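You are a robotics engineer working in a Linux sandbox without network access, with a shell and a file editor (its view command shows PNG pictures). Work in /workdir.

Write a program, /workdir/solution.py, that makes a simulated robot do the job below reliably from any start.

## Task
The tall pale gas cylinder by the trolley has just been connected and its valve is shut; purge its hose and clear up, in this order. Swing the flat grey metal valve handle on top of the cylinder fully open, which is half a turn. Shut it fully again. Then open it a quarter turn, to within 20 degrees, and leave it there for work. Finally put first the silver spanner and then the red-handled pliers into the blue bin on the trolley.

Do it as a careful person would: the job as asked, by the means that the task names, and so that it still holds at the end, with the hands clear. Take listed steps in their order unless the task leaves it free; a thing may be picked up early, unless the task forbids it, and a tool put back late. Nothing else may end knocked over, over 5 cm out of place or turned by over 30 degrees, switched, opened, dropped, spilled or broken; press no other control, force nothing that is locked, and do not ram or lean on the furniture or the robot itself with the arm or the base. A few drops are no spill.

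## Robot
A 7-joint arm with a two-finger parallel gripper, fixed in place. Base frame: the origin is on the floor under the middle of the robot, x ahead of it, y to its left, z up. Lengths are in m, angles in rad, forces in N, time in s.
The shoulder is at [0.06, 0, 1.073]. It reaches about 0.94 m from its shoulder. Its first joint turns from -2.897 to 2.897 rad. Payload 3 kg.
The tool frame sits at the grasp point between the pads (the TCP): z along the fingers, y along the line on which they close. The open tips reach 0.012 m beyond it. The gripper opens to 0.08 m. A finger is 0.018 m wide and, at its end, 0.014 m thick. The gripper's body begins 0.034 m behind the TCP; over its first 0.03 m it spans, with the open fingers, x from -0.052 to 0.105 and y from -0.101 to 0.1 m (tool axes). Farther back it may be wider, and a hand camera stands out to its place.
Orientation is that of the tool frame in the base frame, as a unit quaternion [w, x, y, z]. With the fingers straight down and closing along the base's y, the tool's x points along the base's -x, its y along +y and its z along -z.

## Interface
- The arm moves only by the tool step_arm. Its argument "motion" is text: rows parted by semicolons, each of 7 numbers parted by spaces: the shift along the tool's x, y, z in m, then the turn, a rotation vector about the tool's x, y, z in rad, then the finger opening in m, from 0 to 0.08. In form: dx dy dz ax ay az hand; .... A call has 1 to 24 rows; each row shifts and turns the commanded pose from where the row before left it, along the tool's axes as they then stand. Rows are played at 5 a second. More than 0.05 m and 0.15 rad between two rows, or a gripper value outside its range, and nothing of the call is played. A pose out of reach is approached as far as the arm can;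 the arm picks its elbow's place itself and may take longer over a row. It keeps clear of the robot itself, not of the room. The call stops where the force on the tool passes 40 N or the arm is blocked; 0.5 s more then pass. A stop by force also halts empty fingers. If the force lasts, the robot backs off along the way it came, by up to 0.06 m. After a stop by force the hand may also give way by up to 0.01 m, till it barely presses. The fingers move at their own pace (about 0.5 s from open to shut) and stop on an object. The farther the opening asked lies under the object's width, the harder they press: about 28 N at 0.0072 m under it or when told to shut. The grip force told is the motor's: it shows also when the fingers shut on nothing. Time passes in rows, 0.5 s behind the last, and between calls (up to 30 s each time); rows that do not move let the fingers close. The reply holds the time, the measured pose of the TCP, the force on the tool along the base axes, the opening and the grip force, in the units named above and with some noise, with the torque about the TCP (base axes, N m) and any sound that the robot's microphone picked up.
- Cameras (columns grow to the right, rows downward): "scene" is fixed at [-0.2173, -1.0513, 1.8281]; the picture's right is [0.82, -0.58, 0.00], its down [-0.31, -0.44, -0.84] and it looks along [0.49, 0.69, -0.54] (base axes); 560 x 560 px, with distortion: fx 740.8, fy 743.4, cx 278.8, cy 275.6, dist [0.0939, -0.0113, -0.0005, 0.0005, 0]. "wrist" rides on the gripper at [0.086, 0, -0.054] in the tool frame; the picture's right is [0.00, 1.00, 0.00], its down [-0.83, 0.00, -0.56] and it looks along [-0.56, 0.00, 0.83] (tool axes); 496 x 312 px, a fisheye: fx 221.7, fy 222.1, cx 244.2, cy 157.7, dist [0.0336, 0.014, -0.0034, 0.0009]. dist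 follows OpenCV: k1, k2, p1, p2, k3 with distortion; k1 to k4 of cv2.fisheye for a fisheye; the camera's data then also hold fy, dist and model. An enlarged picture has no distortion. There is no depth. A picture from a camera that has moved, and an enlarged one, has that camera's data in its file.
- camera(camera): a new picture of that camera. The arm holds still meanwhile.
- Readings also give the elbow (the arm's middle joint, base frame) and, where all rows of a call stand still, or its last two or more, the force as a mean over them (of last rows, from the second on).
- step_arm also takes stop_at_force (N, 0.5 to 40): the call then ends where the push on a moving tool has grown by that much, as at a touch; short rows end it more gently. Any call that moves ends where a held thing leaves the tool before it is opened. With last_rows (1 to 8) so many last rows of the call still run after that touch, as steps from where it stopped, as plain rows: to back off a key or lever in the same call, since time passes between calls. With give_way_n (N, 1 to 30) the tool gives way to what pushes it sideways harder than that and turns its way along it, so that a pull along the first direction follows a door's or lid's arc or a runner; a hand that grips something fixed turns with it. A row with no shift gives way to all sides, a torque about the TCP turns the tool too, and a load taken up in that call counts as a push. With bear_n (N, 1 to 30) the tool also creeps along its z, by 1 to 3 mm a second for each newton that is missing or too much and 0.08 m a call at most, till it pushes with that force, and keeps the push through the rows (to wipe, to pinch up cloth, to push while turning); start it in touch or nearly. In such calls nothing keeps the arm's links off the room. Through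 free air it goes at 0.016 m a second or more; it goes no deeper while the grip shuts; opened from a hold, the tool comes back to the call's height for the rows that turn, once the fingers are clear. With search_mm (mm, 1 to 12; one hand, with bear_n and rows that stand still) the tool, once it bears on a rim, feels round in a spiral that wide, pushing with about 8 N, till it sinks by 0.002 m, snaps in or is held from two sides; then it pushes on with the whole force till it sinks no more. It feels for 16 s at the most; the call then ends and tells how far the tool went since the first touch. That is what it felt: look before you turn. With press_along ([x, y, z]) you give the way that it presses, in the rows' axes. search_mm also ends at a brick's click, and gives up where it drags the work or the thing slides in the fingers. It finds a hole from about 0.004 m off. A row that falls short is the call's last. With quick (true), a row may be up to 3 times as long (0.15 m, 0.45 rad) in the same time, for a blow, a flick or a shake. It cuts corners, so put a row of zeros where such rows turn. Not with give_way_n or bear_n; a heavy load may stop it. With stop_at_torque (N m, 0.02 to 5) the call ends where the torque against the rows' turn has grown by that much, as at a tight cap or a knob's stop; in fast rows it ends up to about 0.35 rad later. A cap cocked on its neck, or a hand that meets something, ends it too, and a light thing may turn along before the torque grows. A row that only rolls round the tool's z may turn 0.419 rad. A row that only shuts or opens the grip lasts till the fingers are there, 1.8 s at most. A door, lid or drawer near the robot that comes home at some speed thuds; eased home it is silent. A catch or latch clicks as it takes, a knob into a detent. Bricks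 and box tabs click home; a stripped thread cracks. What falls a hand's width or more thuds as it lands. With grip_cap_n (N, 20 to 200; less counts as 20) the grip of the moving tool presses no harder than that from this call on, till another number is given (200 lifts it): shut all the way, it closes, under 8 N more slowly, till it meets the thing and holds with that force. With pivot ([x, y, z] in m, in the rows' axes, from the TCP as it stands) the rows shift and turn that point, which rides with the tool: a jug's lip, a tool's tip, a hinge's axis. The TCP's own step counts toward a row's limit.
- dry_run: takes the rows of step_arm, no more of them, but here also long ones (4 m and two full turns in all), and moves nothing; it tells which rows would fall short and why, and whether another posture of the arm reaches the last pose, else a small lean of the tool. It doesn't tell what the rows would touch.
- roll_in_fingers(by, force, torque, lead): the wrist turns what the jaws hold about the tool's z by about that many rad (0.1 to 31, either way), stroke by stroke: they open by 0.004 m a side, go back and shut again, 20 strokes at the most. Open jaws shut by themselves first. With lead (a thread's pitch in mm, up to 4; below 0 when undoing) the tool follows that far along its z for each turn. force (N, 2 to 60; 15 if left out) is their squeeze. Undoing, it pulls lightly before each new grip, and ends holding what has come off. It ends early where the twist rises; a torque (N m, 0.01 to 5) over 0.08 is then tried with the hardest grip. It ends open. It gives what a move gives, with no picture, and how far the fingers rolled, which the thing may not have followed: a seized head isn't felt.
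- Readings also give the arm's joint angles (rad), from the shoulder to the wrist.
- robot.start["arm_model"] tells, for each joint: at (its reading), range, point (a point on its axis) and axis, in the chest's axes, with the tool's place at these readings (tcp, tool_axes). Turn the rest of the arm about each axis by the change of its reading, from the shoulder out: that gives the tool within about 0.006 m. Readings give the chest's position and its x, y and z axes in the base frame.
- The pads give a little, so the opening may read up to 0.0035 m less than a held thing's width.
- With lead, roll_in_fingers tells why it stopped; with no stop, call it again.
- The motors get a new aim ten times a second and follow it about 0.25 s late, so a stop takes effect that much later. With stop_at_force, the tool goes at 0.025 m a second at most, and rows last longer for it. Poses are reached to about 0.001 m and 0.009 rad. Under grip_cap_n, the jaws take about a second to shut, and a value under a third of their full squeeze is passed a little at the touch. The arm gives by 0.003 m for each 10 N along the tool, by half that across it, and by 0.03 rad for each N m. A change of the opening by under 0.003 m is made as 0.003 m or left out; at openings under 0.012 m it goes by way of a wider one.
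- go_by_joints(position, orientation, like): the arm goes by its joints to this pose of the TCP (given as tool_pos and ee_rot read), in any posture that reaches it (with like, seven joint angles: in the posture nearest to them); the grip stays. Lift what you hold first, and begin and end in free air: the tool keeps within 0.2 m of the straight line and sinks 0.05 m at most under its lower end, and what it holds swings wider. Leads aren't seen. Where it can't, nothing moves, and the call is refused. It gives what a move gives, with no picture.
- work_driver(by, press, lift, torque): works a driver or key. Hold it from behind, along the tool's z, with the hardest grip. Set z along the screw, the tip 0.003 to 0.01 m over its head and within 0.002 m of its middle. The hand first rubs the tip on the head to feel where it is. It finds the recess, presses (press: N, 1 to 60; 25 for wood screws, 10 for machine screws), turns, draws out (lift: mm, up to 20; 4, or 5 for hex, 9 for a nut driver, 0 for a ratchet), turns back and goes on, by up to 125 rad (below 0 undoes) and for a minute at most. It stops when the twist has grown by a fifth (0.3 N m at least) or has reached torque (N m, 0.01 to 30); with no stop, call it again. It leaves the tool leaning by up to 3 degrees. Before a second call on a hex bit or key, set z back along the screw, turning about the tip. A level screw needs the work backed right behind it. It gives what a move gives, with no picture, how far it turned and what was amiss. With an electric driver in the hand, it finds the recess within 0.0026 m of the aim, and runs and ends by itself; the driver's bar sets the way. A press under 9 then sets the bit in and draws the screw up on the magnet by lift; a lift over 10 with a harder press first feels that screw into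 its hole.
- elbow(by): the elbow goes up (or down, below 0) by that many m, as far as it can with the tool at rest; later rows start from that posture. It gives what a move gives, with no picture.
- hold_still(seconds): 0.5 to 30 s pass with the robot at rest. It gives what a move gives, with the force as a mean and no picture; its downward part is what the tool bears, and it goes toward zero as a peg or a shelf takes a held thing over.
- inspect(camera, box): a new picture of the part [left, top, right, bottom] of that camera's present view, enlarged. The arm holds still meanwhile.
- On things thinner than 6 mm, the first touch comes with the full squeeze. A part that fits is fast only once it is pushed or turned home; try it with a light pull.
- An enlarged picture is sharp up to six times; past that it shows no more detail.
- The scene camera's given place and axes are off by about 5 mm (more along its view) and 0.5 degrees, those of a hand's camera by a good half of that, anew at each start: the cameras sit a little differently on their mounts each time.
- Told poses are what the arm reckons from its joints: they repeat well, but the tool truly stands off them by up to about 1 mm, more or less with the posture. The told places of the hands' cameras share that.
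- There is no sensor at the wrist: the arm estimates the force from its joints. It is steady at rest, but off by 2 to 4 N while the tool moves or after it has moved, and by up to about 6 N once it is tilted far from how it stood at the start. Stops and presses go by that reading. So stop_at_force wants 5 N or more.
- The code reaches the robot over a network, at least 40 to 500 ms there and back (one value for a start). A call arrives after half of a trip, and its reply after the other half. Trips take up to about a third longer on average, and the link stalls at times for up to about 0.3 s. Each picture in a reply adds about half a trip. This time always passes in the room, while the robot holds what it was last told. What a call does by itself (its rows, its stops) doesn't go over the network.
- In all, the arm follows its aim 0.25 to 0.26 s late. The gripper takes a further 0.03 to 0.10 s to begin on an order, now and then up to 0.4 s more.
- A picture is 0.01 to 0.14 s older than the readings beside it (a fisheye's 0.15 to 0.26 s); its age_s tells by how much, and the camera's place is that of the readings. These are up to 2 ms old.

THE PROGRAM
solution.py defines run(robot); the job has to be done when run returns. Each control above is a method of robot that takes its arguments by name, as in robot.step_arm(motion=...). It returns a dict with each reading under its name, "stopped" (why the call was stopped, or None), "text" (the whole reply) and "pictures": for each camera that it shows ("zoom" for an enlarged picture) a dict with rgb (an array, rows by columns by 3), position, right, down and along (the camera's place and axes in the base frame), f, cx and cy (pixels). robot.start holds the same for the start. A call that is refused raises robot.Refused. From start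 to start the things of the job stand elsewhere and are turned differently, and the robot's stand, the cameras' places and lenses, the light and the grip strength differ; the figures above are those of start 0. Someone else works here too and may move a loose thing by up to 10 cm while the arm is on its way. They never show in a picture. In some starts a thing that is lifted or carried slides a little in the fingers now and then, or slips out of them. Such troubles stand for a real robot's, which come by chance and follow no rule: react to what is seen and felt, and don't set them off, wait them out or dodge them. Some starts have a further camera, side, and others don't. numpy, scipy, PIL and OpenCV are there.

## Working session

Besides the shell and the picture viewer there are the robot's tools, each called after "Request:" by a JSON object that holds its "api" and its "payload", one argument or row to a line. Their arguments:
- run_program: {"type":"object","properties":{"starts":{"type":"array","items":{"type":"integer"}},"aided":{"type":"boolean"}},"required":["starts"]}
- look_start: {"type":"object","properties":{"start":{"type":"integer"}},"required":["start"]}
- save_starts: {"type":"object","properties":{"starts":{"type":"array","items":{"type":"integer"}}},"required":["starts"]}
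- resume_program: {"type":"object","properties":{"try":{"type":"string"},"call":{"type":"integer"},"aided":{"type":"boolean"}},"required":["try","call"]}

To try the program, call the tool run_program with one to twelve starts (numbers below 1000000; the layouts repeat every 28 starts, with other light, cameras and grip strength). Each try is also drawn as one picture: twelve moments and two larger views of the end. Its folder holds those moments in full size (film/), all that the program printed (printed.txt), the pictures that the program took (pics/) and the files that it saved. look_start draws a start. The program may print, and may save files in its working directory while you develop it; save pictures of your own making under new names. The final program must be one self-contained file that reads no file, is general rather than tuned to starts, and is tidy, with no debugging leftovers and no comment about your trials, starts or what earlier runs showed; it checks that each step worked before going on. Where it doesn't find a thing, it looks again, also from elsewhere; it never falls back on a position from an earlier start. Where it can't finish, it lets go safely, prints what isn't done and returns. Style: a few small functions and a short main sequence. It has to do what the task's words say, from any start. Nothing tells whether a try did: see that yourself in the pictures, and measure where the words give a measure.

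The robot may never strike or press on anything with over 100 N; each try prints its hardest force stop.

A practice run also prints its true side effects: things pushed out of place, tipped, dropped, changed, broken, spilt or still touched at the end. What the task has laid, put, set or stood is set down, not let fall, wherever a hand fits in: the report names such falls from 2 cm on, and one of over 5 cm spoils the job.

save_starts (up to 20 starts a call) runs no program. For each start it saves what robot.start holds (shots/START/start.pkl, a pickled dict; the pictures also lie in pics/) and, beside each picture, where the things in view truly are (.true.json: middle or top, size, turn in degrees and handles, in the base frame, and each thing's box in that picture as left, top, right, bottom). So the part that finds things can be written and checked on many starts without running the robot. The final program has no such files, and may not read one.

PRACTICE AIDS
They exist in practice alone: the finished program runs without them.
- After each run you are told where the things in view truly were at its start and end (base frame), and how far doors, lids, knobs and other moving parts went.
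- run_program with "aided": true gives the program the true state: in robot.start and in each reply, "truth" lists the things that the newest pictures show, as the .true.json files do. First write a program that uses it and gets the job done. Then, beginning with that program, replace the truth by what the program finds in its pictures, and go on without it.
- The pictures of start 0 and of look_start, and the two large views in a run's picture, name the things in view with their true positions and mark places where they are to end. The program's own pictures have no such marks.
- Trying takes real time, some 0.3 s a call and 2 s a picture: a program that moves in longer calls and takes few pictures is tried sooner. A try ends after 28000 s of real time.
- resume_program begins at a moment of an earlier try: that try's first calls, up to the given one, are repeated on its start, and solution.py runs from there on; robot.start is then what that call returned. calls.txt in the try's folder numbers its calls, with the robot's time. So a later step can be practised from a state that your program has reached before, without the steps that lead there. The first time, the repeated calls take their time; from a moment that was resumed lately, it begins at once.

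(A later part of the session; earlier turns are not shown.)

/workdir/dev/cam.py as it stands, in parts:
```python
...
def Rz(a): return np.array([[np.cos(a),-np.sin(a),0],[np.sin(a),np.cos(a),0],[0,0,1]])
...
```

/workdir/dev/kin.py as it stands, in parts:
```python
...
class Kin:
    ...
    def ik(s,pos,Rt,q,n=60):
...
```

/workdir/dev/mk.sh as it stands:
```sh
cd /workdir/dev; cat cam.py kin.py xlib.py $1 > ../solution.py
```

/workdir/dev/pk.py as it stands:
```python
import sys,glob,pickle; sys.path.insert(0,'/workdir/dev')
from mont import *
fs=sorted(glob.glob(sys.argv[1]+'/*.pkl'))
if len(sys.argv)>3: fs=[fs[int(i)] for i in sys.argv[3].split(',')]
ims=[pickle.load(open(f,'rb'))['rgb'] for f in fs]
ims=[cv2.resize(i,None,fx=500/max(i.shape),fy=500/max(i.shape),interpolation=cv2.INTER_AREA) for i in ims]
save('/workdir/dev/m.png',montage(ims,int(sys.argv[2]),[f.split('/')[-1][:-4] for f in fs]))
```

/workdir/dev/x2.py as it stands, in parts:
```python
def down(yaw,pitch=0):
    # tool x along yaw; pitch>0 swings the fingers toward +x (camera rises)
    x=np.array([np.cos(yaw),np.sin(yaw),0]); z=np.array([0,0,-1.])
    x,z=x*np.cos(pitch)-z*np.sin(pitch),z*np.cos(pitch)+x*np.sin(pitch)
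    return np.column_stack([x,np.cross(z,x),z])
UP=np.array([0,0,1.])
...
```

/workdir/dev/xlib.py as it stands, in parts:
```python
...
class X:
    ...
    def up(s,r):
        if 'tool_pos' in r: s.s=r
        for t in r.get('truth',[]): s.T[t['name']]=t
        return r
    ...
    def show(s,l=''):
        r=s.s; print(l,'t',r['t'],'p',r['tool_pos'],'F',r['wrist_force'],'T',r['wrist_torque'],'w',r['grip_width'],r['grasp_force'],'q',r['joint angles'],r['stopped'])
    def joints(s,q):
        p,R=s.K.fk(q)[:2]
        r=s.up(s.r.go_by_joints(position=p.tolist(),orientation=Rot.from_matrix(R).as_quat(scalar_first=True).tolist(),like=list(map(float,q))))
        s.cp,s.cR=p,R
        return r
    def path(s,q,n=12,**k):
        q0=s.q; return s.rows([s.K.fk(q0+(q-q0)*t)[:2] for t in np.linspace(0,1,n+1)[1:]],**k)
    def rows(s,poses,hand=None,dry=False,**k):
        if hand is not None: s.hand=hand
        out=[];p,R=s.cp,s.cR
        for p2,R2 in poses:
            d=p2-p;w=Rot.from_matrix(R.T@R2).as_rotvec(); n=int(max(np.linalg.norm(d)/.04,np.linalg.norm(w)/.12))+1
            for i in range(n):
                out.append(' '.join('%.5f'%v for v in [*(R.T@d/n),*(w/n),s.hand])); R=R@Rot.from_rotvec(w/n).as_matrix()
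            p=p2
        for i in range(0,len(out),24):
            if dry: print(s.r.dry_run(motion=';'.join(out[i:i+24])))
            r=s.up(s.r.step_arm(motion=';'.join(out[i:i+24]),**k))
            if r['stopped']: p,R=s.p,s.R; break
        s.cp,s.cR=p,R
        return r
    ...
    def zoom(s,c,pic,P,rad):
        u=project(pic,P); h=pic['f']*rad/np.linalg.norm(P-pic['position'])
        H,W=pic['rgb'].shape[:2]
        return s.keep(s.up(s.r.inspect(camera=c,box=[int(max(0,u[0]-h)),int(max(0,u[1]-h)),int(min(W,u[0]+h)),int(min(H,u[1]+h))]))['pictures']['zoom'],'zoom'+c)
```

Request:
{"api": "run_program", "payload": {
  "starts": [7],
  "aided": true
}}

```text
start 7: the program ran to its end; ended at 53 s after 34 calls; force stops 0; side effects: spanner was dropped, not set down; spanner was let fall 6 cm into its place; pliers was let fall 4 cm into its place; picture: runs/006_start7/film.png
truly, at the start (base frame, m): gas cylinder valve middle [0.632, -0.42, 1.391], turned to 0.0 degrees (shut 0.0, open 180.0); spanner middle [0.406, 0.131, 0.853], turned -80.0 degrees; parts bin middle [0.306, 0.457, 0.911], turned 14.0 degrees; pliers middle [0.484, 0.231, 0.857], turned 156.0 degrees
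truly, at the end (base frame, m): gas cylinder valve middle [0.632, -0.42, 1.391], turned to 0.0 degrees (shut 0.0, open 180.0); spanner middle [0.304, 0.474, 0.857], turned -75.0 degrees; parts bin middle [0.308, 0.459, 0.911], turned 13.0 degrees; pliers middle [0.317, 0.441, 0.864], turned 103.0 degrees; tape measure middle [0.62, 0.293, 0.882], turned 138.0 degrees
truly, parts that move: gas cylinder valve turns from 0 (shut) to 180 (open) degrees: 0 at the start, 0 to 0 on the way, 0 at the end
stopped in row 2: the force on the tool changed by as much as was asked; the commanded pose now lies on the row's line, as far along as the tool got
{'name': 'spanner', 'centre': [0.307, 0.458, 0.93], 'size': [0.174, 0.03, 0.009], 'yaw': -75.0, 'tilt': 2, 'foot_top_z': [0.924, 0.937], 'handles': [[0.307, 0.457, 0.93]]}
6, 0.09]
grip_width: 0.0395
grasp_force: 0.0
joint angles: [0.967, 0.105, 0.11, 2.311, -0.019, 0.73, -0.724]
elbow: [0.1171, 0.0989, 1.379]
joints allow a turn about the tool's z of: [2.793, -2.967]
chest position: [0.0001, -0.0, 1.073]
chest axes: [[1.0, 0.0, 0.0], [0.0, 1.0, 0.0], [0.0, 0.0, 1.0]]
above t 33.0 p [0.5313, 0.2001, 0.8757] F [0.7, -1.4, 1.2] T [0.05, -0.04, -0.2] w 0.0755 0.0 q [0.447, 0.496, -0.211, 1.913, 0.511, 1.377, 0.384] None
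touch t 34.5 p [0.5315, 0.2001, 0.8642] F [-0.1, -0.5, 0.5] T [-0.17, -0.11, -0.25] w 0.0755 0.3 q [0.443, 0.517, -0.206, 1.913, 0.518, 1.356, 0.372] stopped in row 1: the force on the tool changed by as much as was asked; the commanded pose now lies on the row's line, as far along as the tool got
[0.5302 0.1995 0.865 ]
shut t 36.8 p [0.5311, 0.1995, 0.8653] F [-1.5, -2.1, 0.8] T [0.01, -0.16, -0.22] w 0.0544 37.7 q [0.443, 0.518, -0.206, 1.906, 0.51, 1.368, 0.375] None
lift t 41.1 p [0.5318, 0.2002, 1.0651] F [-0.4, 0.3, -2.2] T [-0.1, -0.19, -0.09] w 0.0544 37.9 q [0.428, 0.244, -0.211, 1.77, 0.435, 1.724, 0.555] None
{'name': 'pliers', 'centre': [0.483, 0.231, 1.056], 'size': [0.173, 0.04, 0.016], 'yaw': 155.0, 'tilt': 1, 'foot_top_z': [1.047, 1.065], 'handles': [[0.517, 0.207, 1.056]]}
over t 46.3 p [0.3176, 0.4022, 0.9797] F [1.4, -1.5, -0.5] T [0.06, 0.26, 0.08] w 0.0544 38.2 q [-0.278, -0.264, 1.271, 2.409, 0.342, 0.845, 2.07] None
touch t 48.9 p [0.3179, 0.4026, 0.9396] F [1.9, -2.1, 0.4] T [0.07, -0.01, -0.08] w 0.0542 37.8 q [-0.564, -0.241, 1.576, 2.438, 0.361, 0.738, 2.061] stopped in row 2: the force on the tool changed by as much as was asked; the commanded pose now lies on the row's line, as far along as the tool got
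{'name': 'pliers', 'centre': [0.316, 0.447, 0.905], 'size': [0.173, 0.04, 0.016], 'yaw': 103.0, 'tilt': 29, 'foot_top_z': [0.856, 0.953], 'handles': [[0.316, 0.41, 0.924]]}
6, 0.04]
grip_width: 0.0754
grasp_force: 0.1
joint angles: [-0.56, -0.239, 1.574, 2.438, 0.361, 0.738, 2.061]
elbow: [0.0399, 0.11, 1.3799]
joints allow a turn about the tool's z of: [0.349, -6.283]
chest position: [0.0001, -0.0, 1.073]
chest axes: [[1.0, 0.0, 0.0], [0.0, 1.0, 0.0], [0.0, 0.0, 1.0]]
```

```bash
cd /workdir; D=$(ls -d runs/* | tail -1); head -12 $D/printed.txt | cut -c1-300; python3 dev/pk.py $D 4
```

```text
above t 7.2 p [0.4057, 0.1311, 0.8741] F [-0.4, -0.3, -0.8] T [0.06, -0.03, 0.03] w 0.04 0.1 q [0.799, -0.122, -0.468, 2.824, -0.126, 0.429, -1.297] None
touch t 8.8 p [0.4053, 0.1311, 0.8613] F [1.1, -1.8, 0.2] T [0.11, 0.17, 0.02] w 0.04 0.2 q [0.813, -0.073, -0.471, 2.824, -0.08, 0.382, -1.326] stopped in row 1: the force on the tool changed by as much as was asked; the commanded pose now lies on the row's line, as far along as the tool got
[0.406 0.131 0.862]
shut t 11.1 p [0.4055, 0.1312, 0.8619] F [0.2, 0.1, 0.0] T [-0.12, -0.02, 0.02] w 0.0125 37.7 q [0.808, -0.075, -0.466, 2.822, -0.105, 0.391, -1.306] None
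lift t 15.4 p [0.4058, 0.1318, 1.0618] F [0.7, -2.4, -1.4] T [0.22, 0.12, 0.0] w 0.0125 38.2 q [0.721, -0.572, -0.332, 2.623, -0.206, 1.077, -1.208] None
{'name': 'spanner', 'centre': [0.407, 0.132, 1.053], 'size': [0.174, 0.03, 0.009], 'yaw': -80.0, 'tilt': 2, 'foot_top_z': [1.047, 1.059], 'handles': [[0.406, 0.131, 1.053]]}
over t 19.2 p [0.3064, 0.4575, 0.9779] F [-1.3, 0.1, -1.3] T [-0.01, -0.04, -0.11] w 0.0125 37.7 q [0.972, 0.038, 0.105, 2.281, -0.007, 0.824, -0.733] None
touch t 21.9 p [0.3058, 0.4575, 0.9397] F [-1.1, -2.7, 1.8] T [0.24, -0.2, 0.09] w 0.0125 37.9 q [0.967, 0.105, 0.11, 2.311, -0.019, 0.728, -0.724] stopped in row 2: the force on the tool changed by as much as was asked; the commanded pose now lies on the row's line, as far along as the tool got
{'name': 'spanner', 'centre': [0.307, 0.458, 0.93], 'size': [0.174, 0.03, 0.009], 'yaw': -75.0, 'tilt': 2, 'foot_top_z': [0.924, 0.937], 'handles': [[0.307, 0.457, 0.93]]}
6, 0.09]
grip_width: 0.0395
grasp_force: 0.0
```

View /workdir/dev/m.png

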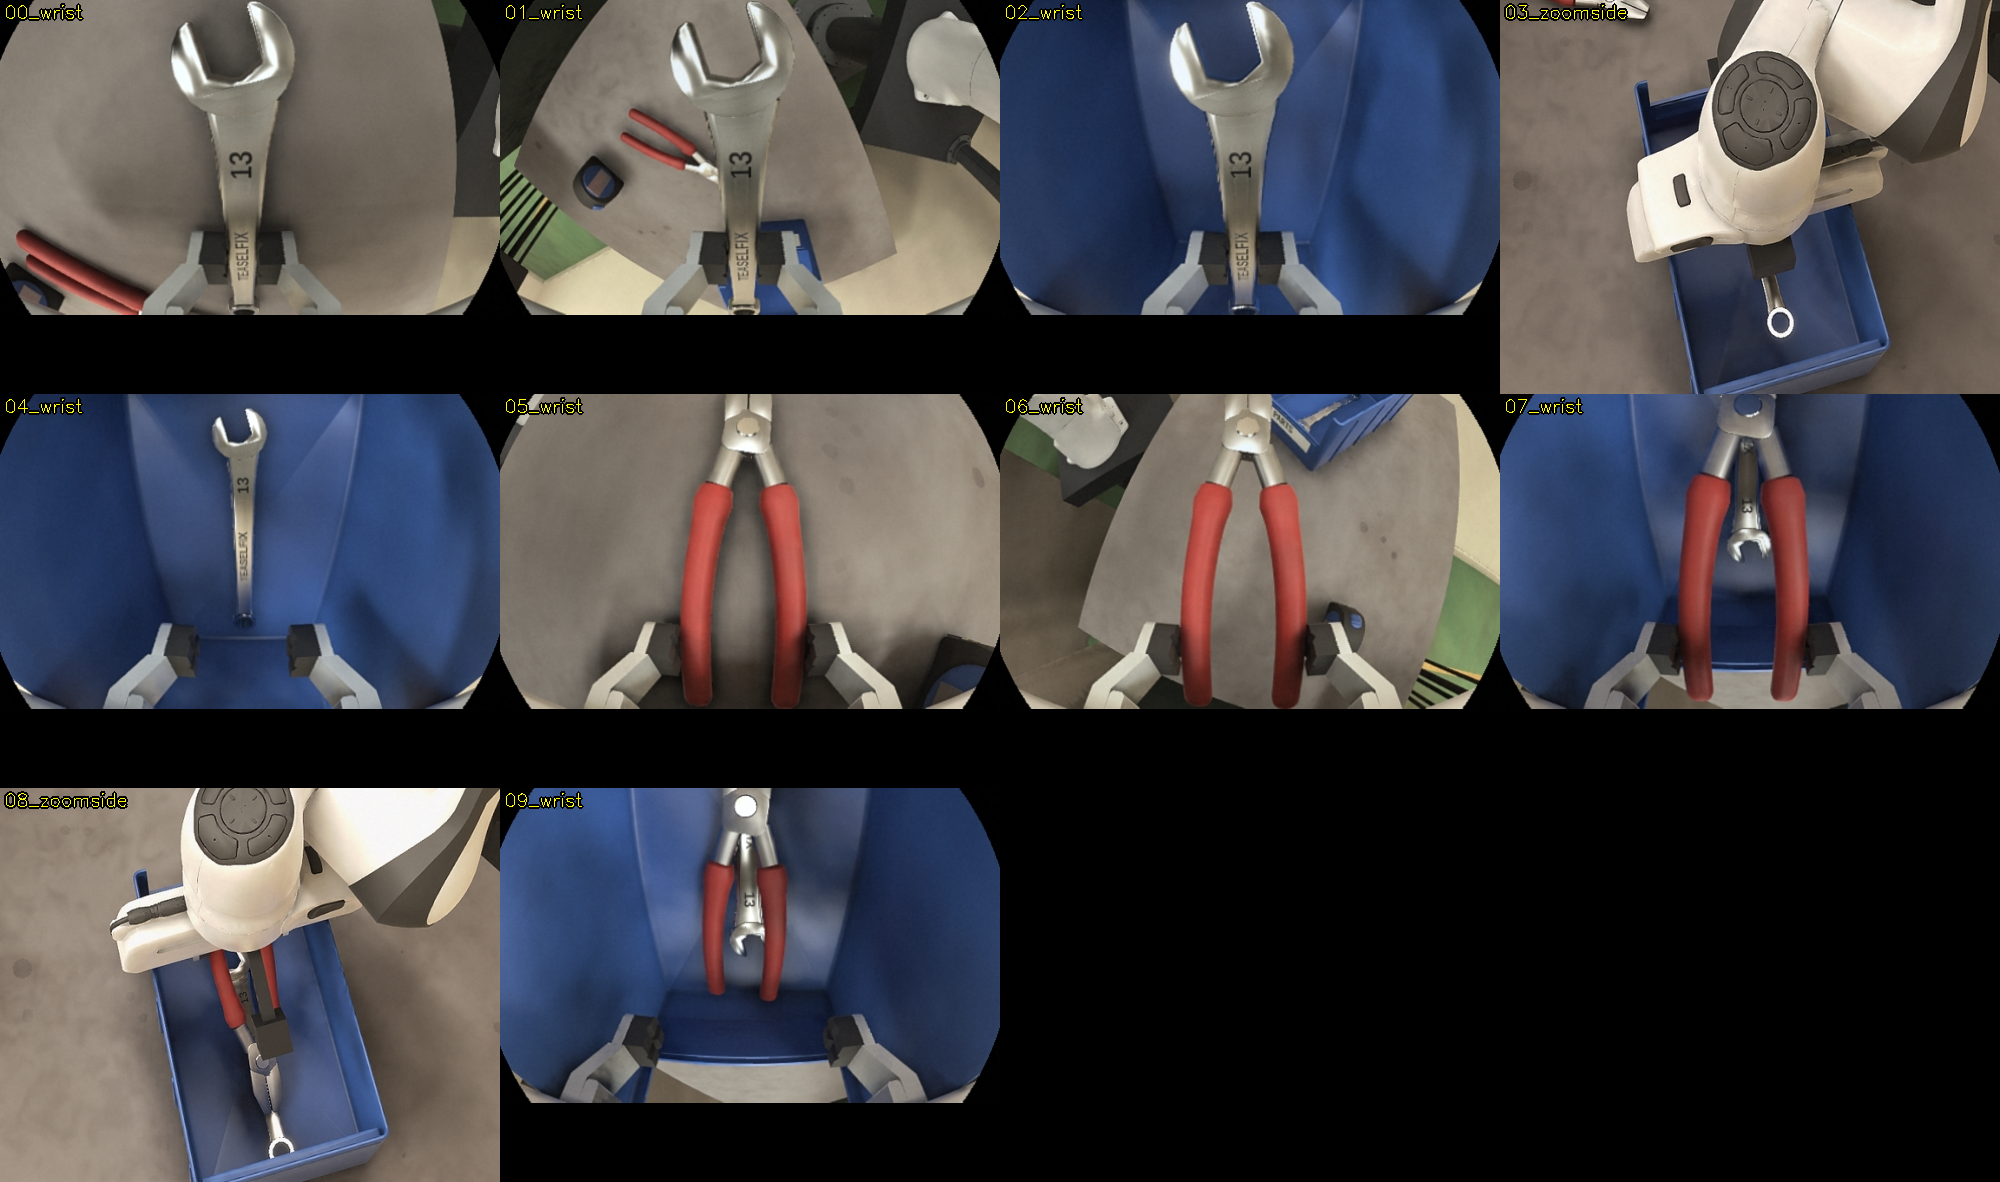

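```bash
cd /workdir; cat > dev/fit.py <<'E'
import sys; sys.path.insert(0,'dev')
import numpy as np
from scipy.optimize import differential_evolution, minimize
from scipy.spatial.transform import Rotation as Rot
np.set_printoptions(precision=3,suppress=True,linewidth=200)
def box(lo,hi,st=.006):
    g=[np.linspace(a,b,int((b-a)/st)+2) for a,b in zip(lo,hi)]
    P=np.stack(np.meshgrid(*g,indexing='ij'),-1).reshape(-1,3)
    return P[(np.isclose(P,lo)|np.isclose(P,hi)).sum(1)>=2]
cam=box([-.012]*3,[.012]*3)@Rot.from_euler('y',-34,degrees=True).as_matrix().T+[.093,0,-.067]
a=np.linspace(0,2*np.pi,24,endpoint=False)
l7=np.array([[.045*np.cos(t),.045*np.sin(t),z] for t in a for z in np.arange(-.107,-.22,-.012)])
def hand(w): return np.vstack([box([-.019,-.101,-.1],[.019,.101,-.034]),box([-.052,-.017,-.084],[-.029,.017,-.047]),cam,l7,box([-.009,-w/2-.014,-.012],[.009,w/2+.014,.012]),box([-.01,-w/2-.026,-.034],[.01,w/2+.026,-.02]),np.linspace([.03,0,-.09],[.08,0,-.07],8),box([-.017,-.085,-.125],[.017,.085,-.1])])
# bin: x across, y along, low end at -y
B=np.array([[[-.075,-.1175,0],[-.072,.1175,.125]],[[.072,-.1175,0],[.075,.1175,.125]],[[-.075,.1145,0],[.075,.1175,.125]],[[-.075,.102,.108],[.075,.1175,.125]],[[-.075,-.1175,0],[.075,-.1145,.07]],[[-.075,-.1175,0],[-.063,-.1145,.125]],[[.063,-.1175,0],[.075,-.1145,.125]],[[-1,-1,-1],[1,1,.003]]])
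def dist(P,B=B):
    q=abs(P[:,None]-B.mean(1))-(B[:,1]-B[:,0])/2
    return (np.linalg.norm(np.maximum(q,0),axis=-1)+np.minimum(q.max(-1),0)).min(1)
def orient(yaw,roll,pitch):
    return Rot.from_euler('ZXY',[yaw,180+roll,pitch],degrees=True).as_matrix()
def evalu(v,H,L,g,hw):
    R=orient(*v[3:6]);p=v[:3];d=dist(H@R.T+p)
    u=R@[np.cos(np.radians(v[6])),0,np.sin(np.radians(v[6]))]
    c=p+.007*R[:,2]; tip=c+u*(L-g); mid=c+u*(L/2-g)
    h=u*[1,1,0];h/=np.linalg.norm(h);n=np.array([-h[1],h[0],0])
    E=np.array([tip+n*hw[0],tip-n*hw[0],tip-h*L+n*hw[1],tip-h*L-n*hw[1]])
    out=np.maximum(abs(E[:,:2])-[.070,.112],0).sum()+max(0,.012-tip[2])
    return d,out,mid[2]-.008,tip,R
if __name__=='__main__':
  name=sys.argv[1]
  w,g,hw={'s':(.024,.033,(.012,.006)),'p':(.066,.02,(.006,.026))}[name]
  H=hand(w)
  for m in (.005,.009):
    res=[]
    for seed in range(6):
        def f(v):
            d,out,fall,_,_=evalu(v,H,.177,g,hw); return fall+3*out+np.maximum(m-d,0).sum()*2
        yb=[(-.11,-.03),(-.04,.04),(.03,.11)][seed%3]
        r=differential_evolution(f,[(-.06,.06),yb,(.015,.1),(-180,180),(0,70),(-50,50),(-45,55) if seed<3 else (125,225)],seed=seed,popsize=10,maxiter=160,tol=1e-3,polish=False)
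        d,out,fall,tip,R=evalu(r.x,H,.177,g,hw); print(name,m,r.x,'clear %.4f out %.4f fall %.3f'%(d.min(),out,fall),tip,'z',R[:,2],flush=True)
E
(OMP_NUM_THREADS=1 python3 dev/fit.py s > /tmp/s.txt & OMP_NUM_THREADS=1 python3 dev/fit.py p > /tmp/p.txt; wait); cat /tmp/s.txt /tmp/p.txt
```

```text
s 0.005 [-0.011 -0.071  0.072 46.79  24.347 11.984 36.17 ] clear 0.0052 out 0.0000 fall 0.037 [0.06  0.045 0.012] z [-0.152  0.427 -0.891]
s 0.005 [ -0.021   0.038   0.041 -90.027  15.606  -0.08    9.256] clear 0.0011 out 0.0000 fall 0.018 [-0.013 -0.104  0.012] z [ 0.269  0.001 -0.963]
s 0.005 [ -0.021   0.038   0.041 -90.03   15.458   0.024   9.369] clear 0.0012 out 0.0000 fall 0.018 [-0.013 -0.104  0.012] z [ 0.267 -0.001 -0.964]
s 0.005 [  0.026  -0.076   0.07  -39.72   21.89    6.259 163.537] clear 0.0050 out 0.0000 fall 0.036 [-0.061  0.026  0.012] z [ 0.321  0.215 -0.922]
s 0.005 [  0.021   0.026   0.054  96.64   14.875  21.395 186.735] clear 0.0007 out 0.0000 fall 0.026 [ 0.026 -0.111  0.012] z [-0.28   0.335 -0.9  ]
s 0.005 [  0.021   0.074   0.045  92.269  15.458   8.607 177.619] clear 0.0011 out 0.0000 fall 0.020 [ 0.018 -0.066  0.012] z [-0.269  0.139 -0.953]
s 0.009 [-0.011 -0.072  0.078 44.357 24.638 10.245 37.397] clear 0.0090 out 0.0000 fall 0.041 [0.06  0.04  0.012] z [-0.16   0.418 -0.894]
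s 0.009 [-0.03  -0.001  0.084 39.947 19.281 -0.194 28.439] clear 0.0090 out 0.0000 fall 0.044 [0.051 0.099 0.012] z [-0.215  0.251 -0.944]
s 0.009 [ -0.003   0.038   0.1   -98.581   0.002  -0.062  34.146] clear 0.0090 out 0.0000 fall 0.054 [-0.021 -0.08   0.012] z [ 0.     0.001 -1.   ]
s 0.009 [  0.027  -0.077   0.074 -36.988  22.03    7.963 163.206] clear 0.0090 out 0.0000 fall 0.038 [-0.061  0.021  0.012] z [ 0.334  0.213 -0.918]
s 0.009 [ -0.03   -0.012   0.081 145.089  18.237   6.794 159.858] clear 0.0091 out 0.0000 fall 0.042 [ 0.062 -0.103  0.012] z [-0.275 -0.187 -0.943]
s 0.009 [  0.017   0.052   0.1    90.312   0.031  -0.091 145.697] clear 0.0090 out 0.0000 fall 0.054 [ 0.018 -0.067  0.012] z [-0.001 -0.002 -1.   ]
p 0.005 [-0.02  -0.068  0.077 45.728 20.018  3.475 26.698] clear 0.0050 out 0.0000 fall 0.037 [0.064 0.052 0.012] z [-0.202  0.282 -0.938]
p 0.005 [-0.001 -0.04   0.057 90.08  26.589 -0.027 15.998] clear -0.0003 out 0.0000 fall 0.026 [-0.024  0.111  0.012] z [-0.448 -0.001 -0.894]
p 0.005 [  0.001   0.042   0.057 -89.873  26.591  -0.006  16.02 ] clear -0.0003 out 0.0000 fall 0.026 [ 0.024 -0.109  0.012] z [ 0.448  0.001 -0.894]
p 0.005 [  0.025  -0.07    0.074 -43.876  17.541  12.683 171.023] clear 0.0050 out 0.0000 fall 0.035 [-0.065  0.044  0.012] z [ 0.362  0.06  -0.93 ]
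p 0.005 [ -0.002   0.039   0.065  97.229  25.108  16.688 177.348] clear 0.0007 out 0.0000 fall 0.031 [-0.009 -0.109  0.012] z [-0.439  0.234 -0.867]
p 0.005 [ -0.001   0.073   0.057  90.045  26.563   0.059 164.029] clear -0.0002 out 0.0000 fall 0.026 [-0.024 -0.078  0.012] z [-0.447  0.001 -0.894]
p 0.009 [-0.021 -0.065  0.082 43.206 20.423  5.25  30.74 ] clear 0.0090 out 0.0000 fall 0.040 [0.065 0.052 0.012] z [-0.171  0.316 -0.933]
p 0.009 [-0.025 -0.003  0.086 37.978 22.671  3.448 31.282] clear 0.0090 out 0.0000 fall 0.042 [0.065 0.107 0.012] z [-0.189  0.34  -0.921]
p 0.009 [  0.005   0.038   0.064 -89.374  26.364   0.452  19.354] clear -0.0012 out 0.0000 fall 0.030 [ 0.032 -0.11   0.012] z [ 0.444 -0.003 -0.896]
p 0.009 [  0.024  -0.063   0.081 -41.739  20.463   1.976 156.975] clear 0.0090 out 0.0000 fall 0.039 [-0.065  0.05   0.012] z [ 0.258  0.238 -0.936]
p 0.009 [ -0.003   0.03    0.1   113.905   0.013  -0.007 148.938] clear 0.0090 out 0.0000 fall 0.050 [ 0.052 -0.093  0.012] z [-0. -0. -1.]
p 0.009 [ -0.003   0.057   0.1    99.425   0.013   0.003 148.956] clear 0.0090 out 0.0000 fall 0.050 [ 0.019 -0.076  0.012] z [-0.  0. -1.]
```

```bash
cd /workdir; head -6 dev/x2.py > dev/x4.py; cat >> dev/x4.py <<'E'
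def br(t): return {k:t[k] for k in ('centre','yaw','tilt','foot_top_z')}
def run(robot):
    x=X(robot); T=dict(x.T)
    b=np.array(T['parts bin']['centre']); b[2]=.849; byaw=np.radians(T['parts bin']['yaw'])
    cam=robot.start['pictures']['scene']
    def seed(p,R):
        az=np.arctan2(p[1],p[0]-.06); y=np.arctan2(-R[1,0],-R[0,0]); q7=(az-y+.785+np.pi)%(2*np.pi)-np.pi-.785
        return x.K.ik(p,R,[az,0,0,2,0,1.1,q7])
    for n,off,slot in (('spanner',(-.055,0,0),.035),('pliers',(-.055,.010,0),-.035)):
        yaw=np.radians(T[n]['yaw'])
        if n=='spanner' and T[n]['yaw']<-100: yaw+=np.pi
        pitch=np.radians(20); slope=np.radians(43)
        c=np.array(T[n]['centre'])+Rz(yaw)@off; c[2]=.849+.012*np.cos(pitch)+.009*np.sin(pitch)+.001
        R=down(yaw+np.pi,-pitch); sg=1
        if not seed(c,R)[1] or (n=='pliers' and T[n]['yaw']==121): sg=-1; pitch=np.radians(33); R=down(yaw,pitch)
        if n=='pliers' and T[n]['yaw']==121: sg=1; pitch=0; R=down(yaw+np.pi,0)
        x.joints(seed(c+.25*UP,R)[0]); x.show('hover')
        x.rows([(c+.012*UP,R)],hand=.075 if n=='pliers' else .04)
        x.rows([(c-.004*UP,R)],stop_at_force=6)
        c=x.p+.001*UP
        x.rows([(c,R)]); x.rows([(c,R)]*3,hand=0); x.show('shut')
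        x.rows([(c+.03*UP,R)]);x.rows([(c+.27*UP,R)]); x.cam('wrist'); print(br(x.T[n]))
        best=[]
        for y2 in (byaw,byaw+np.pi):
            d=np.array([np.cos(y2),np.sin(y2),0]); R=down(y2+np.pi,slope-pitch) if sg>0 else down(y2,pitch-slope)
            p=b+Rz(byaw)[:,1]*slot+d*(.065-.144*np.cos(slope))+UP*(.007+.144*np.sin(slope))-.007*R[:,2]
            q,ok=seed(p+.15*UP,R)
            if ok and seed(p,R)[1]: best.append((abs(q[6]+.785),p,R,q))
        _,p,R,q=min(best,key=lambda t:t[0])
        x.joints(q); x.cam('wrist'); print(br(x.T[n]))
        x.rows([(p+.04*UP,R)]); x.rows([(p-.002*UP,R)],stop_at_force=5); x.show('touch'); print(p); x.cam('wrist'); print(br(x.T[n])); x.zoom('scene',cam,b+.1*UP,.2)
        r=x.rows([(x.cp,x.cR)]*3,hand=.07 if n=='pliers' else .03); x.cam('wrist'); print(br(x.T[n]))
        x.rows([(p-.03*R[:,2],R),(p+.2*UP,R)]); x.up(robot.hold_still(seconds=30)); x.zoom('scene',cam,b+.1*UP,.2); print(br(x.T[n]))
E
sh dev/mk.sh x4.py
```

```text
(no output)
```

Request:
{"api": "run_program", "payload": {
  "starts": [7,5],
  "aided": true
}}

```text
start 7: the program ran to its end; ended at 109 s after 38 calls; force stops 1, the hardest at 40 N; side effects: none; picture: runs/007_start7/film.png
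truly, at the start (base frame, m): gas cylinder valve middle [0.632, -0.42, 1.391], turned to 0.0 degrees (shut 0.0, open 180.0); spanner middle [0.406, 0.131, 0.853], turned -80.0 degrees; parts bin middle [0.306, 0.457, 0.911], turned 14.0 degrees; pliers middle [0.484, 0.231, 0.857], turned 156.0 degrees
truly, at the end (base frame, m): gas cylinder valve middle [0.632, -0.42, 1.391], turned to 0.0 degrees (shut 0.0, open 180.0); spanner middle [0.299, 0.49, 0.909], turned -165.0 degrees; parts bin middle [0.306, 0.457, 0.911], turned 13.0 degrees; pliers middle [0.314, 0.434, 0.909], turned -165.0 degrees; tape measure middle [0.615, 0.29, 0.882], turned 135.0 degrees
truly, parts that move: gas cylinder valve turns from 0 (shut) to 180 (open) degrees: 0 at the start, 0 to 0 on the way, 0 at the end
hover t 3.1 p [0.3956, 0.1853, 1.1144] F [-1.3, -0.5, 0.3] T [0.01, -0.18, 0.04] w 0.08 0.1 q [0.426, -0.454, 0.201, 2.407, -0.239, 1.337, 2.07] None
shut t 8.7 p [0.3961, 0.1854, 0.8643] F [-1.5, -0.3, -0.6] T [-0.06, -0.12, 0.07] w 0.0123 37.7 q [-0.97, -0.312, 1.646, 2.686, 0.002, 0.599, 2.047] None
{'centre': [0.407, 0.132, 1.116], 'yaw': -79.0, 'tilt': 6, 'foot_top_z': [1.101, 1.13]}
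{'centre': [0.312, 0.494, 1.058], 'yaw': -165.0, 'tilt': 55, 'foot_top_z': [0.984, 1.131]}
touch t 22.8 p [0.334, 0.4998, 0.9589] F [-0.3, -1.9, 0.7] T [0.2, 0.2, 0.2] w 0.0123 37.6 q [1.077, 0.136, 0.024, 2.281, -0.621, 0.541, -1.773] None
[0.334  0.5001 0.9607]
{'centre': [0.303, 0.491, 0.914], 'yaw': -165.0, 'tilt': 43, 'foot_top_z': [0.851, 0.976]}
{'centre': [0.3, 0.49, 0.909], 'yaw': -165.0, 'tilt': 40, 'foot_top_z': [0.849, 0.969]}
{'centre': [0.3, 0.49, 0.909], 'yaw': -165.0, 'tilt': 40, 'foot_top_z': [0.849, 0.969]}
hover t 59.6 p [0.5298, 0.1994, 1.1143] F [1.4, -1.8, 0.5] T [0.14, 0.13, -0.16] w 0.0302 0.1 q [0.634, 0.016, -0.325, 1.909, 0.237, 1.484, -2.468] None
shut t 65.3 p [0.531, 0.1991, 0.8648] F [1.6, -1.1, -0.6] T [0.05, 0.18, 0.03] w 0.0546 38.0 q [0.602, 0.358, -0.274, 2.149, 0.415, 0.96, -2.679] None
{'centre': [0.484, 0.23, 1.126], 'yaw': 154.0, 'tilt': 0, 'foot_top_z': [1.117, 1.134]}
{'centre': [0.315, 0.432, 1.066], 'yaw': -167.0, 'tilt': 44, 'foot_top_z': [1.0, 1.131]}
touch t 74.1 p [0.3519, 0.4324, 0.9613] F [-0.1, -0.2, -0.8] T [0.03, 0.11, 0.12] w 0.0542 37.1 q [0.904, 0.0, 0.089, 2.461, -0.639, 0.461, -1.847] stopped in row 2: the force on the tool changed by as much as was asked; the commanded pose now lies on the row's line, as far along as the tool got
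[0.3509 0.4321 0.9607]
{'centre': [0.317, 0.432, 0.916], 'yaw': -167.0, 'tilt': 43, 'foot_top_z': [0.851, 0.982]}
{'centre': [0.314, 0.434, 0.909], 'yaw': -165.0, 'tilt': 37, 'foot_top_z': [0.85, 0.967]}
{'centre': [0.314, 0.434, 0.909], 'yaw': -165.0, 'tilt': 37, 'foot_top_z': [0.85, 0.967]}

start 5: the program ran to its end; ended at 103 s after 38 calls; force stops 0; side effects: none; picture: runs/007_start5/film.png
truly, at the start (base frame, m): gas cylinder valve middle [0.703, -0.42, 1.391], turned to 0.0 degrees (shut 0.0, open 180.0); spanner middle [0.43, 0.088, 0.853], turned -130.0 degrees; parts bin middle [0.429, 0.401, 0.911], turned -76.0 degrees; pliers middle [0.622, 0.169, 0.857], turned 121.0 degrees
truly, at the end (base frame, m): gas cylinder valve middle [0.703, -0.42, 1.391], turned to 0.0 degrees (shut 0.0, open 180.0); spanner middle [0.381, 0.145, 0.853], turned -118.0 degrees; parts bin middle [0.429, 0.401, 0.911], turned -76.0 degrees; pliers middle [0.406, 0.393, 0.91], turned 103.0 degrees; tape measure middle [0.633, 0.287, 0.882], turned 135.0 degrees
truly, parts that move: gas cylinder valve turns from 0 (shut) to 180 (open) degrees: 0 at the start, 0 to 0 on the way, 0 at the end
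hover t 3.6 p [0.3942, 0.046, 1.1143] F [0.1, -1.8, -0.7] T [0.22, 0.01, 0.27] w 0.0801 0.0 q [0.14, -0.871, -0.105, 2.775, 0.201, 0.998, -0.902] None
shut t 9.1 p [0.3946, 0.0454, 0.8642] F [0.8, -2.4, 0.3] T [0.27, 0.07, -0.03] w 0.0 20.4 q [0.621, -0.166, -0.382, 2.95, 1.157, 0.159, -1.775] None
{'centre': [0.381, 0.145, 0.853], 'yaw': -118.0, 'tilt': 1, 'foot_top_z': [0.847, 0.858]}
{'centre': [0.381, 0.145, 0.853], 'yaw': -118.0, 'tilt': 1, 'foot_top_z': [0.847, 0.858]}
touch t 18.1 p [0.4723, 0.3731, 0.9583] F [-0.8, -2.4, 0.9] T [0.09, -0.05, 0.26] w 0.0 20.3 q [0.789, 0.279, 0.049, 1.981, -0.379, 1.145, -0.777] None
[0.4721 0.373  0.9607]
{'centre': [0.381, 0.145, 0.853], 'yaw': -118.0, 'tilt': 1, 'foot_top_z': [0.847, 0.858]}
{'centre': [0.381, 0.145, 0.853], 'yaw': -118.0, 'tilt': 1, 'foot_top_z': [0.847, 0.858]}
{'centre': [0.381, 0.145, 0.853], 'yaw': -118.0, 'tilt': 1, 'foot_top_z': [0.847, 0.858]}
hover t 54.5 p [0.6419, 0.1164, 1.1143] F [0.3, -1.0, 0.1] T [-0.06, 0.1, 0.12] w 0.0299 0.1 q [0.206, 0.113, -0.009, 1.812, 0.002, 1.222, -1.916] None
shut t 59.7 p [0.6415, 0.1166, 0.8617] F [0.4, -0.9, -0.1] T [-0.07, 0.15, 0.17] w 0.0548 26.4 q [0.188, 0.433, 0.01, 2.059, -0.014, 0.649, -1.902] None
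{'centre': [0.62, 0.168, 1.126], 'yaw': 120.0, 'tilt': 1, 'foot_top_z': [1.117, 1.135]}
{'centre': [0.404, 0.396, 1.069], 'yaw': 101.0, 'tilt': 42, 'foot_top_z': [1.005, 1.134]}
touch t 68.6 p [0.4041, 0.3579, 0.9569] F [-0.9, -1.9, -0.5] T [0.0, -0.01, 0.38] w 0.0548 26.0 q [0.908, 0.295, 0.101, 2.0, -0.546, 1.45, -0.564] None
[0.4036 0.358  0.9593]
{'centre': [0.404, 0.396, 0.916], 'yaw': 101.0, 'tilt': 42, 'foot_top_z': [0.852, 0.981]}
{'centre': [0.406, 0.393, 0.91], 'yaw': 103.0, 'tilt': 38, 'foot_top_z': [0.85, 0.969]}
{'centre': [0.406, 0.393, 0.91], 'yaw': 103.0, 'tilt': 38, 'foot_top_z': [0.85, 0.969]}
```

```bash
cd /workdir; python3 dev/pk.py runs/007_start7 4 0,1,2,3,7,8,9,11; python3 - <<'E'
import cv2
a=cv2.imread('/workdir/dev/m.png'); cv2.imwrite('/workdir/dev/m.png',cv2.resize(a,None,fx=.8,fy=.8,interpolation=cv2.INTER_AREA))
E
head -14 runs/007_start7/calls.txt | tr '\n' '|'
```

```text
1 3.1 s go_by_joints|2 5.0 s step_arm|3 6.4 s step_arm|4 7.2 s step_arm|5 8.7 s step_arm|6 10.3 s step_arm|7 13.1 s step_arm|8 13.3 s camera|9 19.1 s go_by_joints|10 19.2 s camera|11 20.5 s step_arm|12 22.8 s step_arm|13 22.9 s camera|14 23.1 s inspect|
```

View /workdir/dev/m.png

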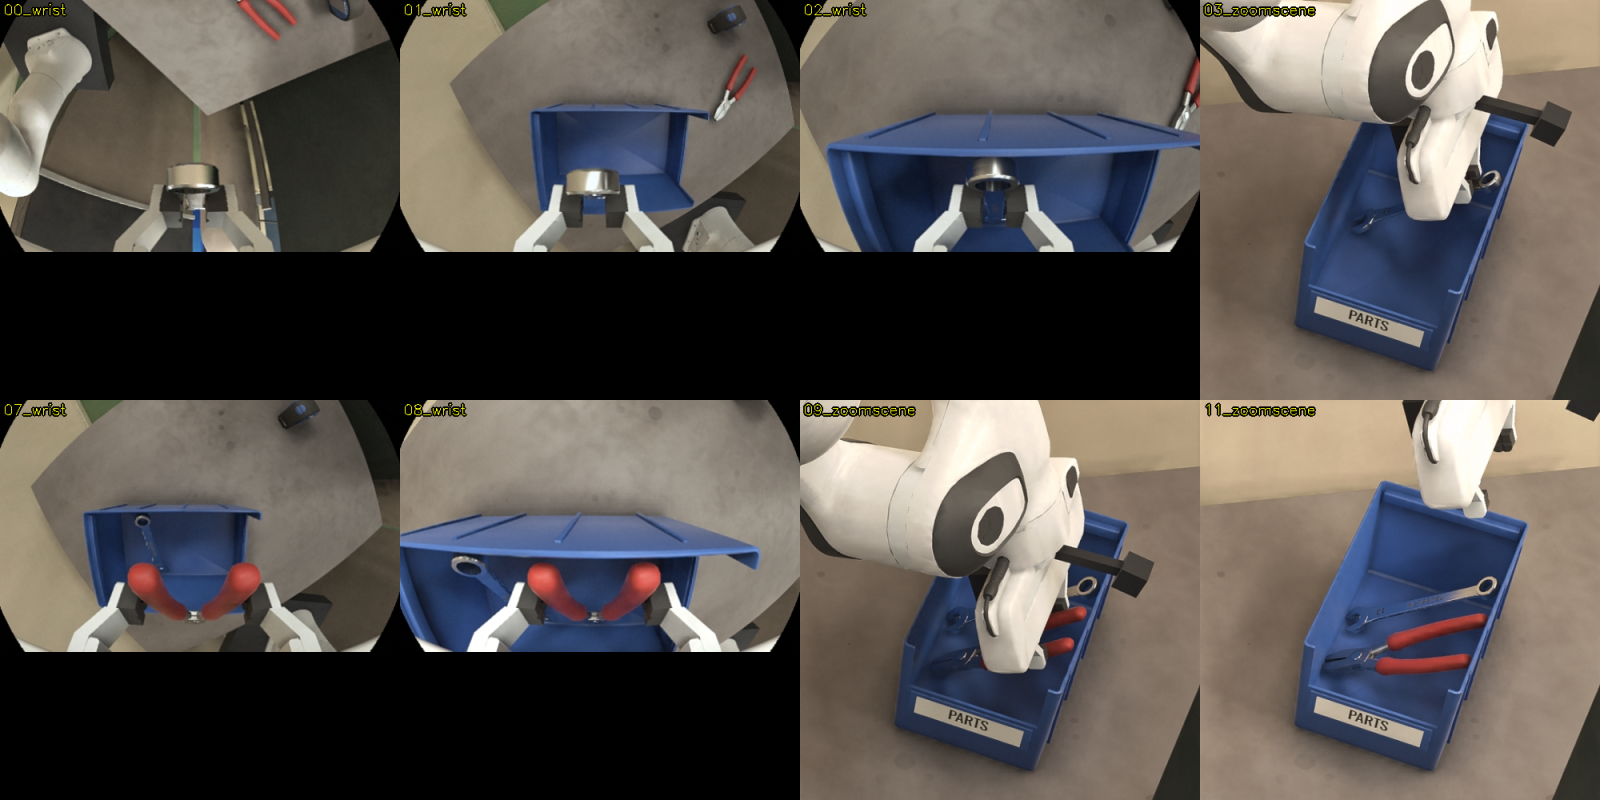

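```bash
cd /workdir; sed -i "s/            if r\['stopped'\]: p,R=s.p,s.R; break/            if r['stopped']: p,R=s.p,s.R; s.show('STOP'); break/" dev/xlib.py
sed -e "s/x.rows(\[(p-.002\*UP,R)\],stop_at_force=5)/x.rows([(p+.022*UP,R)],stop_at_force=5)/; s/x.cam('wrist'); print(br(x.T\[n\])); x.zoom('scene',cam,b+.1\*UP,.2)/x.cam('wrist'); print(br(x.T[n]))/; s/seconds=30/seconds=3/" dev/x4.py > dev/x5.py; sh dev/mk.sh x5.py
```

```text
(no output)
```

Request:
{"api": "run_program", "payload": {
  "starts": [7],
  "aided": true
}}

```text
start 7: the program ran to its end; ended at 53 s after 36 calls; force stops 2, the hardest at 40 N; side effects: none; picture: runs/008_start7/film.png
truly, at the start (base frame, m): gas cylinder valve middle [0.632, -0.42, 1.391], turned to 0.0 degrees (shut 0.0, open 180.0); spanner middle [0.406, 0.131, 0.853], turned -80.0 degrees; parts bin middle [0.306, 0.457, 0.911], turned 14.0 degrees; pliers middle [0.484, 0.231, 0.857], turned 156.0 degrees
truly, at the end (base frame, m): gas cylinder valve middle [0.632, -0.42, 1.391], turned to 0.0 degrees (shut 0.0, open 180.0); spanner middle [0.312, 0.494, 0.918], turned -166.0 degrees; parts bin middle [0.307, 0.457, 0.911], turned 14.0 degrees; pliers middle [0.32, 0.435, 0.915], turned -166.0 degrees; tape measure middle [0.615, 0.29, 0.882], turned 135.0 degrees
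truly, parts that move: gas cylinder valve turns from 0 (shut) to 180 (open) degrees: 0 at the start, 0 to 0 on the way, 0 at the end
hover t 3.1 p [0.3956, 0.1853, 1.1144] F [-1.3, -0.5, 0.3] T [0.01, -0.18, 0.04] w 0.08 0.1 q [0.426, -0.454, 0.201, 2.407, -0.239, 1.337, 2.07] None
STOP t 6.4 p [0.3961, 0.1851, 0.8635] F [1.2, -0.4, 0.8] T [-0.07, 0.12, 0.13] w 0.04 0.1 q [-0.983, -0.3, 1.655, 2.686, -0.021, 0.595, 2.063] stopped in row 1: the force on the tool passed its limit at 40 N (the readings are from after the stop); the commanded pose is now the measured one
shut t 8.7 p [0.3961, 0.1854, 0.8643] F [-1.5, -0.3, -0.6] T [-0.06, -0.12, 0.07] w 0.0123 37.7 q [-0.97, -0.312, 1.646, 2.686, 0.002, 0.599, 2.047] None
{'centre': [0.407, 0.132, 1.116], 'yaw': -79.0, 'tilt': 6, 'foot_top_z': [1.101, 1.13]}
{'centre': [0.312, 0.494, 1.058], 'yaw': -165.0, 'tilt': 55, 'foot_top_z': [0.984, 1.131]}
touch t 21.8 p [0.3344, 0.5002, 0.9827] F [-0.9, -1.2, 1.1] T [0.09, 0.07, 0.23] w 0.0123 38.4 q [1.08, 0.093, 0.028, 2.271, -0.578, 0.586, -1.819] None
[0.334  0.5001 0.9607]
{'centre': [0.313, 0.494, 0.929], 'yaw': -165.0, 'tilt': 55, 'foot_top_z': [0.856, 1.003]}
{'centre': [0.318, 0.495, 0.92], 'yaw': -166.0, 'tilt': 49, 'foot_top_z': [0.852, 0.989]}
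{'centre': [0.318, 0.495, 0.92], 'yaw': -166.0, 'tilt': 49, 'foot_top_z': [0.852, 0.989]}
hover t 31.7 p [0.5299, 0.1993, 1.1142] F [0.2, 0.6, -1.7] T [-0.15, 0.08, -0.06] w 0.0302 0.1 q [0.641, 0.014, -0.33, 1.911, 0.236, 1.482, -2.466] None
STOP t 35.0 p [0.5306, 0.1987, 0.8636] F [0.8, -1.1, -0.1] T [0.02, 0.05, -0.08] w 0.0754 0.1 q [0.613, 0.354, -0.281, 2.157, 0.412, 0.944, -2.683] stopped in row 1: the force on the tool passed its limit at 40 N (the readings are from after the stop); the commanded pose is now the measured one
shut t 37.2 p [0.5307, 0.1991, 0.8646] F [0.0, -1.1, -0.9] T [0.08, -0.01, -0.1] w 0.0546 38.4 q [0.613, 0.354, -0.281, 2.155, 0.412, 0.946, -2.681] None
{'centre': [0.483, 0.23, 1.123], 'yaw': 155.0, 'tilt': 3, 'foot_top_z': [1.111, 1.136]}
{'centre': [0.317, 0.433, 1.064], 'yaw': -168.0, 'tilt': 46, 'foot_top_z': [0.996, 1.132]}
touch t 45.0 p [0.351, 0.4318, 0.9825] F [2.2, -2.6, -1.8] T [0.31, 0.31, 0.24] w 0.0542 36.9 q [0.895, -0.047, 0.106, 2.459, -0.576, 0.501, -1.904] None
[0.3509 0.4321 0.9607]
{'centre': [0.317, 0.432, 0.936], 'yaw': -168.0, 'tilt': 46, 'foot_top_z': [0.868, 1.004]}
{'centre': [0.32, 0.435, 0.915], 'yaw': -166.0, 'tilt': 43, 'foot_top_z': [0.85, 0.98]}
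{'centre': [0.32, 0.435, 0.915], 'yaw': -166.0, 'tilt': 43, 'foot_top_z': [0.85, 0.98]}
```

```bash
cd /workdir; python3 - <<'E'
s=open('dev/x5.py').read()
s=s.replace("x.rows([(c-.004*UP,R)],stop_at_force=6)","x.rows([(c+h*UP,R) for h in np.arange(.0105,-.005,-.0015)],stop_at_force=6)")
s=s.replace("        x.rows([(c+.03*UP,R)]);","        if n=='spanner':\n            x.rows([(c+.045*UP,R)]); x.rows([(x.cp,R)]*4,hand=.04); x.rows([(c+.27*UP,R)]); continue\n        x.rows([(c+.03*UP,R)]);")
s=s.replace("x.rows([(p+.04*UP,R)]); x.rows([(p+.022*UP,R)],stop_at_force=5)","x.rows([(p+.034*UP-.004*R[:,0]*[1,1,0],R)])").replace("slope=np.radians(43)","slope=np.radians(41)")
open('dev/x6.py','w').write(s)
E
sh dev/mk.sh x6.py
```

```text
(no output)
```

Request:
{"api": "run_program", "payload": {
  "starts": [7],
  "aided": true
}}

```text
start 7: the program ran to its end; ended at 42 s after 25 calls; force stops 0; side effects: spanner was let fall 3 cm into its place; picture: runs/009_start7/film.png
truly, at the start (base frame, m): gas cylinder valve middle [0.632, -0.42, 1.391], turned to 0.0 degrees (shut 0.0, open 180.0); spanner middle [0.406, 0.131, 0.853], turned -80.0 degrees; parts bin middle [0.306, 0.457, 0.911], turned 14.0 degrees; pliers middle [0.484, 0.231, 0.857], turned 156.0 degrees
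truly, at the end (base frame, m): gas cylinder valve middle [0.632, -0.42, 1.391], turned to 0.0 degrees (shut 0.0, open 180.0); spanner middle [0.407, 0.132, 0.853], turned -79.0 degrees; parts bin middle [0.307, 0.457, 0.911], turned 14.0 degrees; pliers middle [0.315, 0.434, 0.909], turned -165.0 degrees; tape measure middle [0.615, 0.29, 0.882], turned 135.0 degrees
truly, parts that move: gas cylinder valve turns from 0 (shut) to 180 (open) degrees: 0 at the start, 0 to 0 on the way, 0 at the end
hover t 3.1 p [0.3956, 0.1853, 1.1144] F [-1.3, -0.5, 0.3] T [0.01, -0.18, 0.04] w 0.08 0.1 q [0.426, -0.454, 0.201, 2.407, -0.239, 1.337, 2.07] None
STOP t 7.9 p [0.3965, 0.1851, 0.8635] F [-1.0, -0.7, -1.9] T [-0.07, -0.09, 0.14] w 0.04 0.1 q [-0.948, -0.473, 1.676, 2.677, 0.291, 0.62, 1.838] stopped in row 11: the force on the tool changed by as much as was asked; the commanded pose now lies on the row's line, as far along as the tool got
shut t 10.2 p [0.3966, 0.1854, 0.8644] F [-0.6, 0.3, 0.7] T [-0.02, 0.03, -0.06] w 0.0123 38.0 q [-0.941, -0.483, 1.67, 2.676, 0.319, 0.628, 1.812] None
hover t 21.1 p [0.5306, 0.1998, 1.1141] F [0.8, -1.4, -1.2] T [0.07, 0.04, -0.04] w 0.0403 0.2 q [0.159, 0.017, 0.154, 1.906, 0.229, 1.484, -2.463] None
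STOP t 25.9 p [0.5305, 0.1995, 0.8634] F [-0.5, -0.6, 1.1] T [-0.08, -0.03, 0.06] w 0.0754 0.0 q [0.169, 0.346, 0.171, 2.166, 0.227, 0.904, -2.553] stopped in row 11: the force on the tool changed by as much as was asked; the commanded pose now lies on the row's line, as far along as the tool got
shut t 28.2 p [0.5304, 0.1996, 0.8647] F [-1.6, 0.6, 0.8] T [-0.14, -0.27, 0.01] w 0.0546 37.9 q [0.169, 0.344, 0.171, 2.166, 0.229, 0.906, -2.553] None
{'centre': [0.483, 0.23, 1.126], 'yaw': 155.0, 'tilt': 0, 'foot_top_z': [1.118, 1.134]}
{'centre': [0.318, 0.433, 1.064], 'yaw': -168.0, 'tilt': 41, 'foot_top_z': [1.0, 1.127]}
touch t 34.7 p [0.3506, 0.432, 0.9912] F [-0.1, -0.7, -1.9] T [0.14, 0.07, 0.14] w 0.0542 37.8 q [0.908, -0.063, 0.099, 2.445, -0.49, 0.538, -1.981] None
[0.3544 0.433  0.957 ]
{'centre': [0.314, 0.431, 0.947], 'yaw': -168.0, 'tilt': 41, 'foot_top_z': [0.884, 1.011]}
{'centre': [0.315, 0.434, 0.909], 'yaw': -165.0, 'tilt': 37, 'foot_top_z': [0.85, 0.968]}
{'centre': [0.315, 0.434, 0.909], 'yaw': -165.0, 'tilt': 37, 'foot_top_z': [0.85, 0.968]}
```

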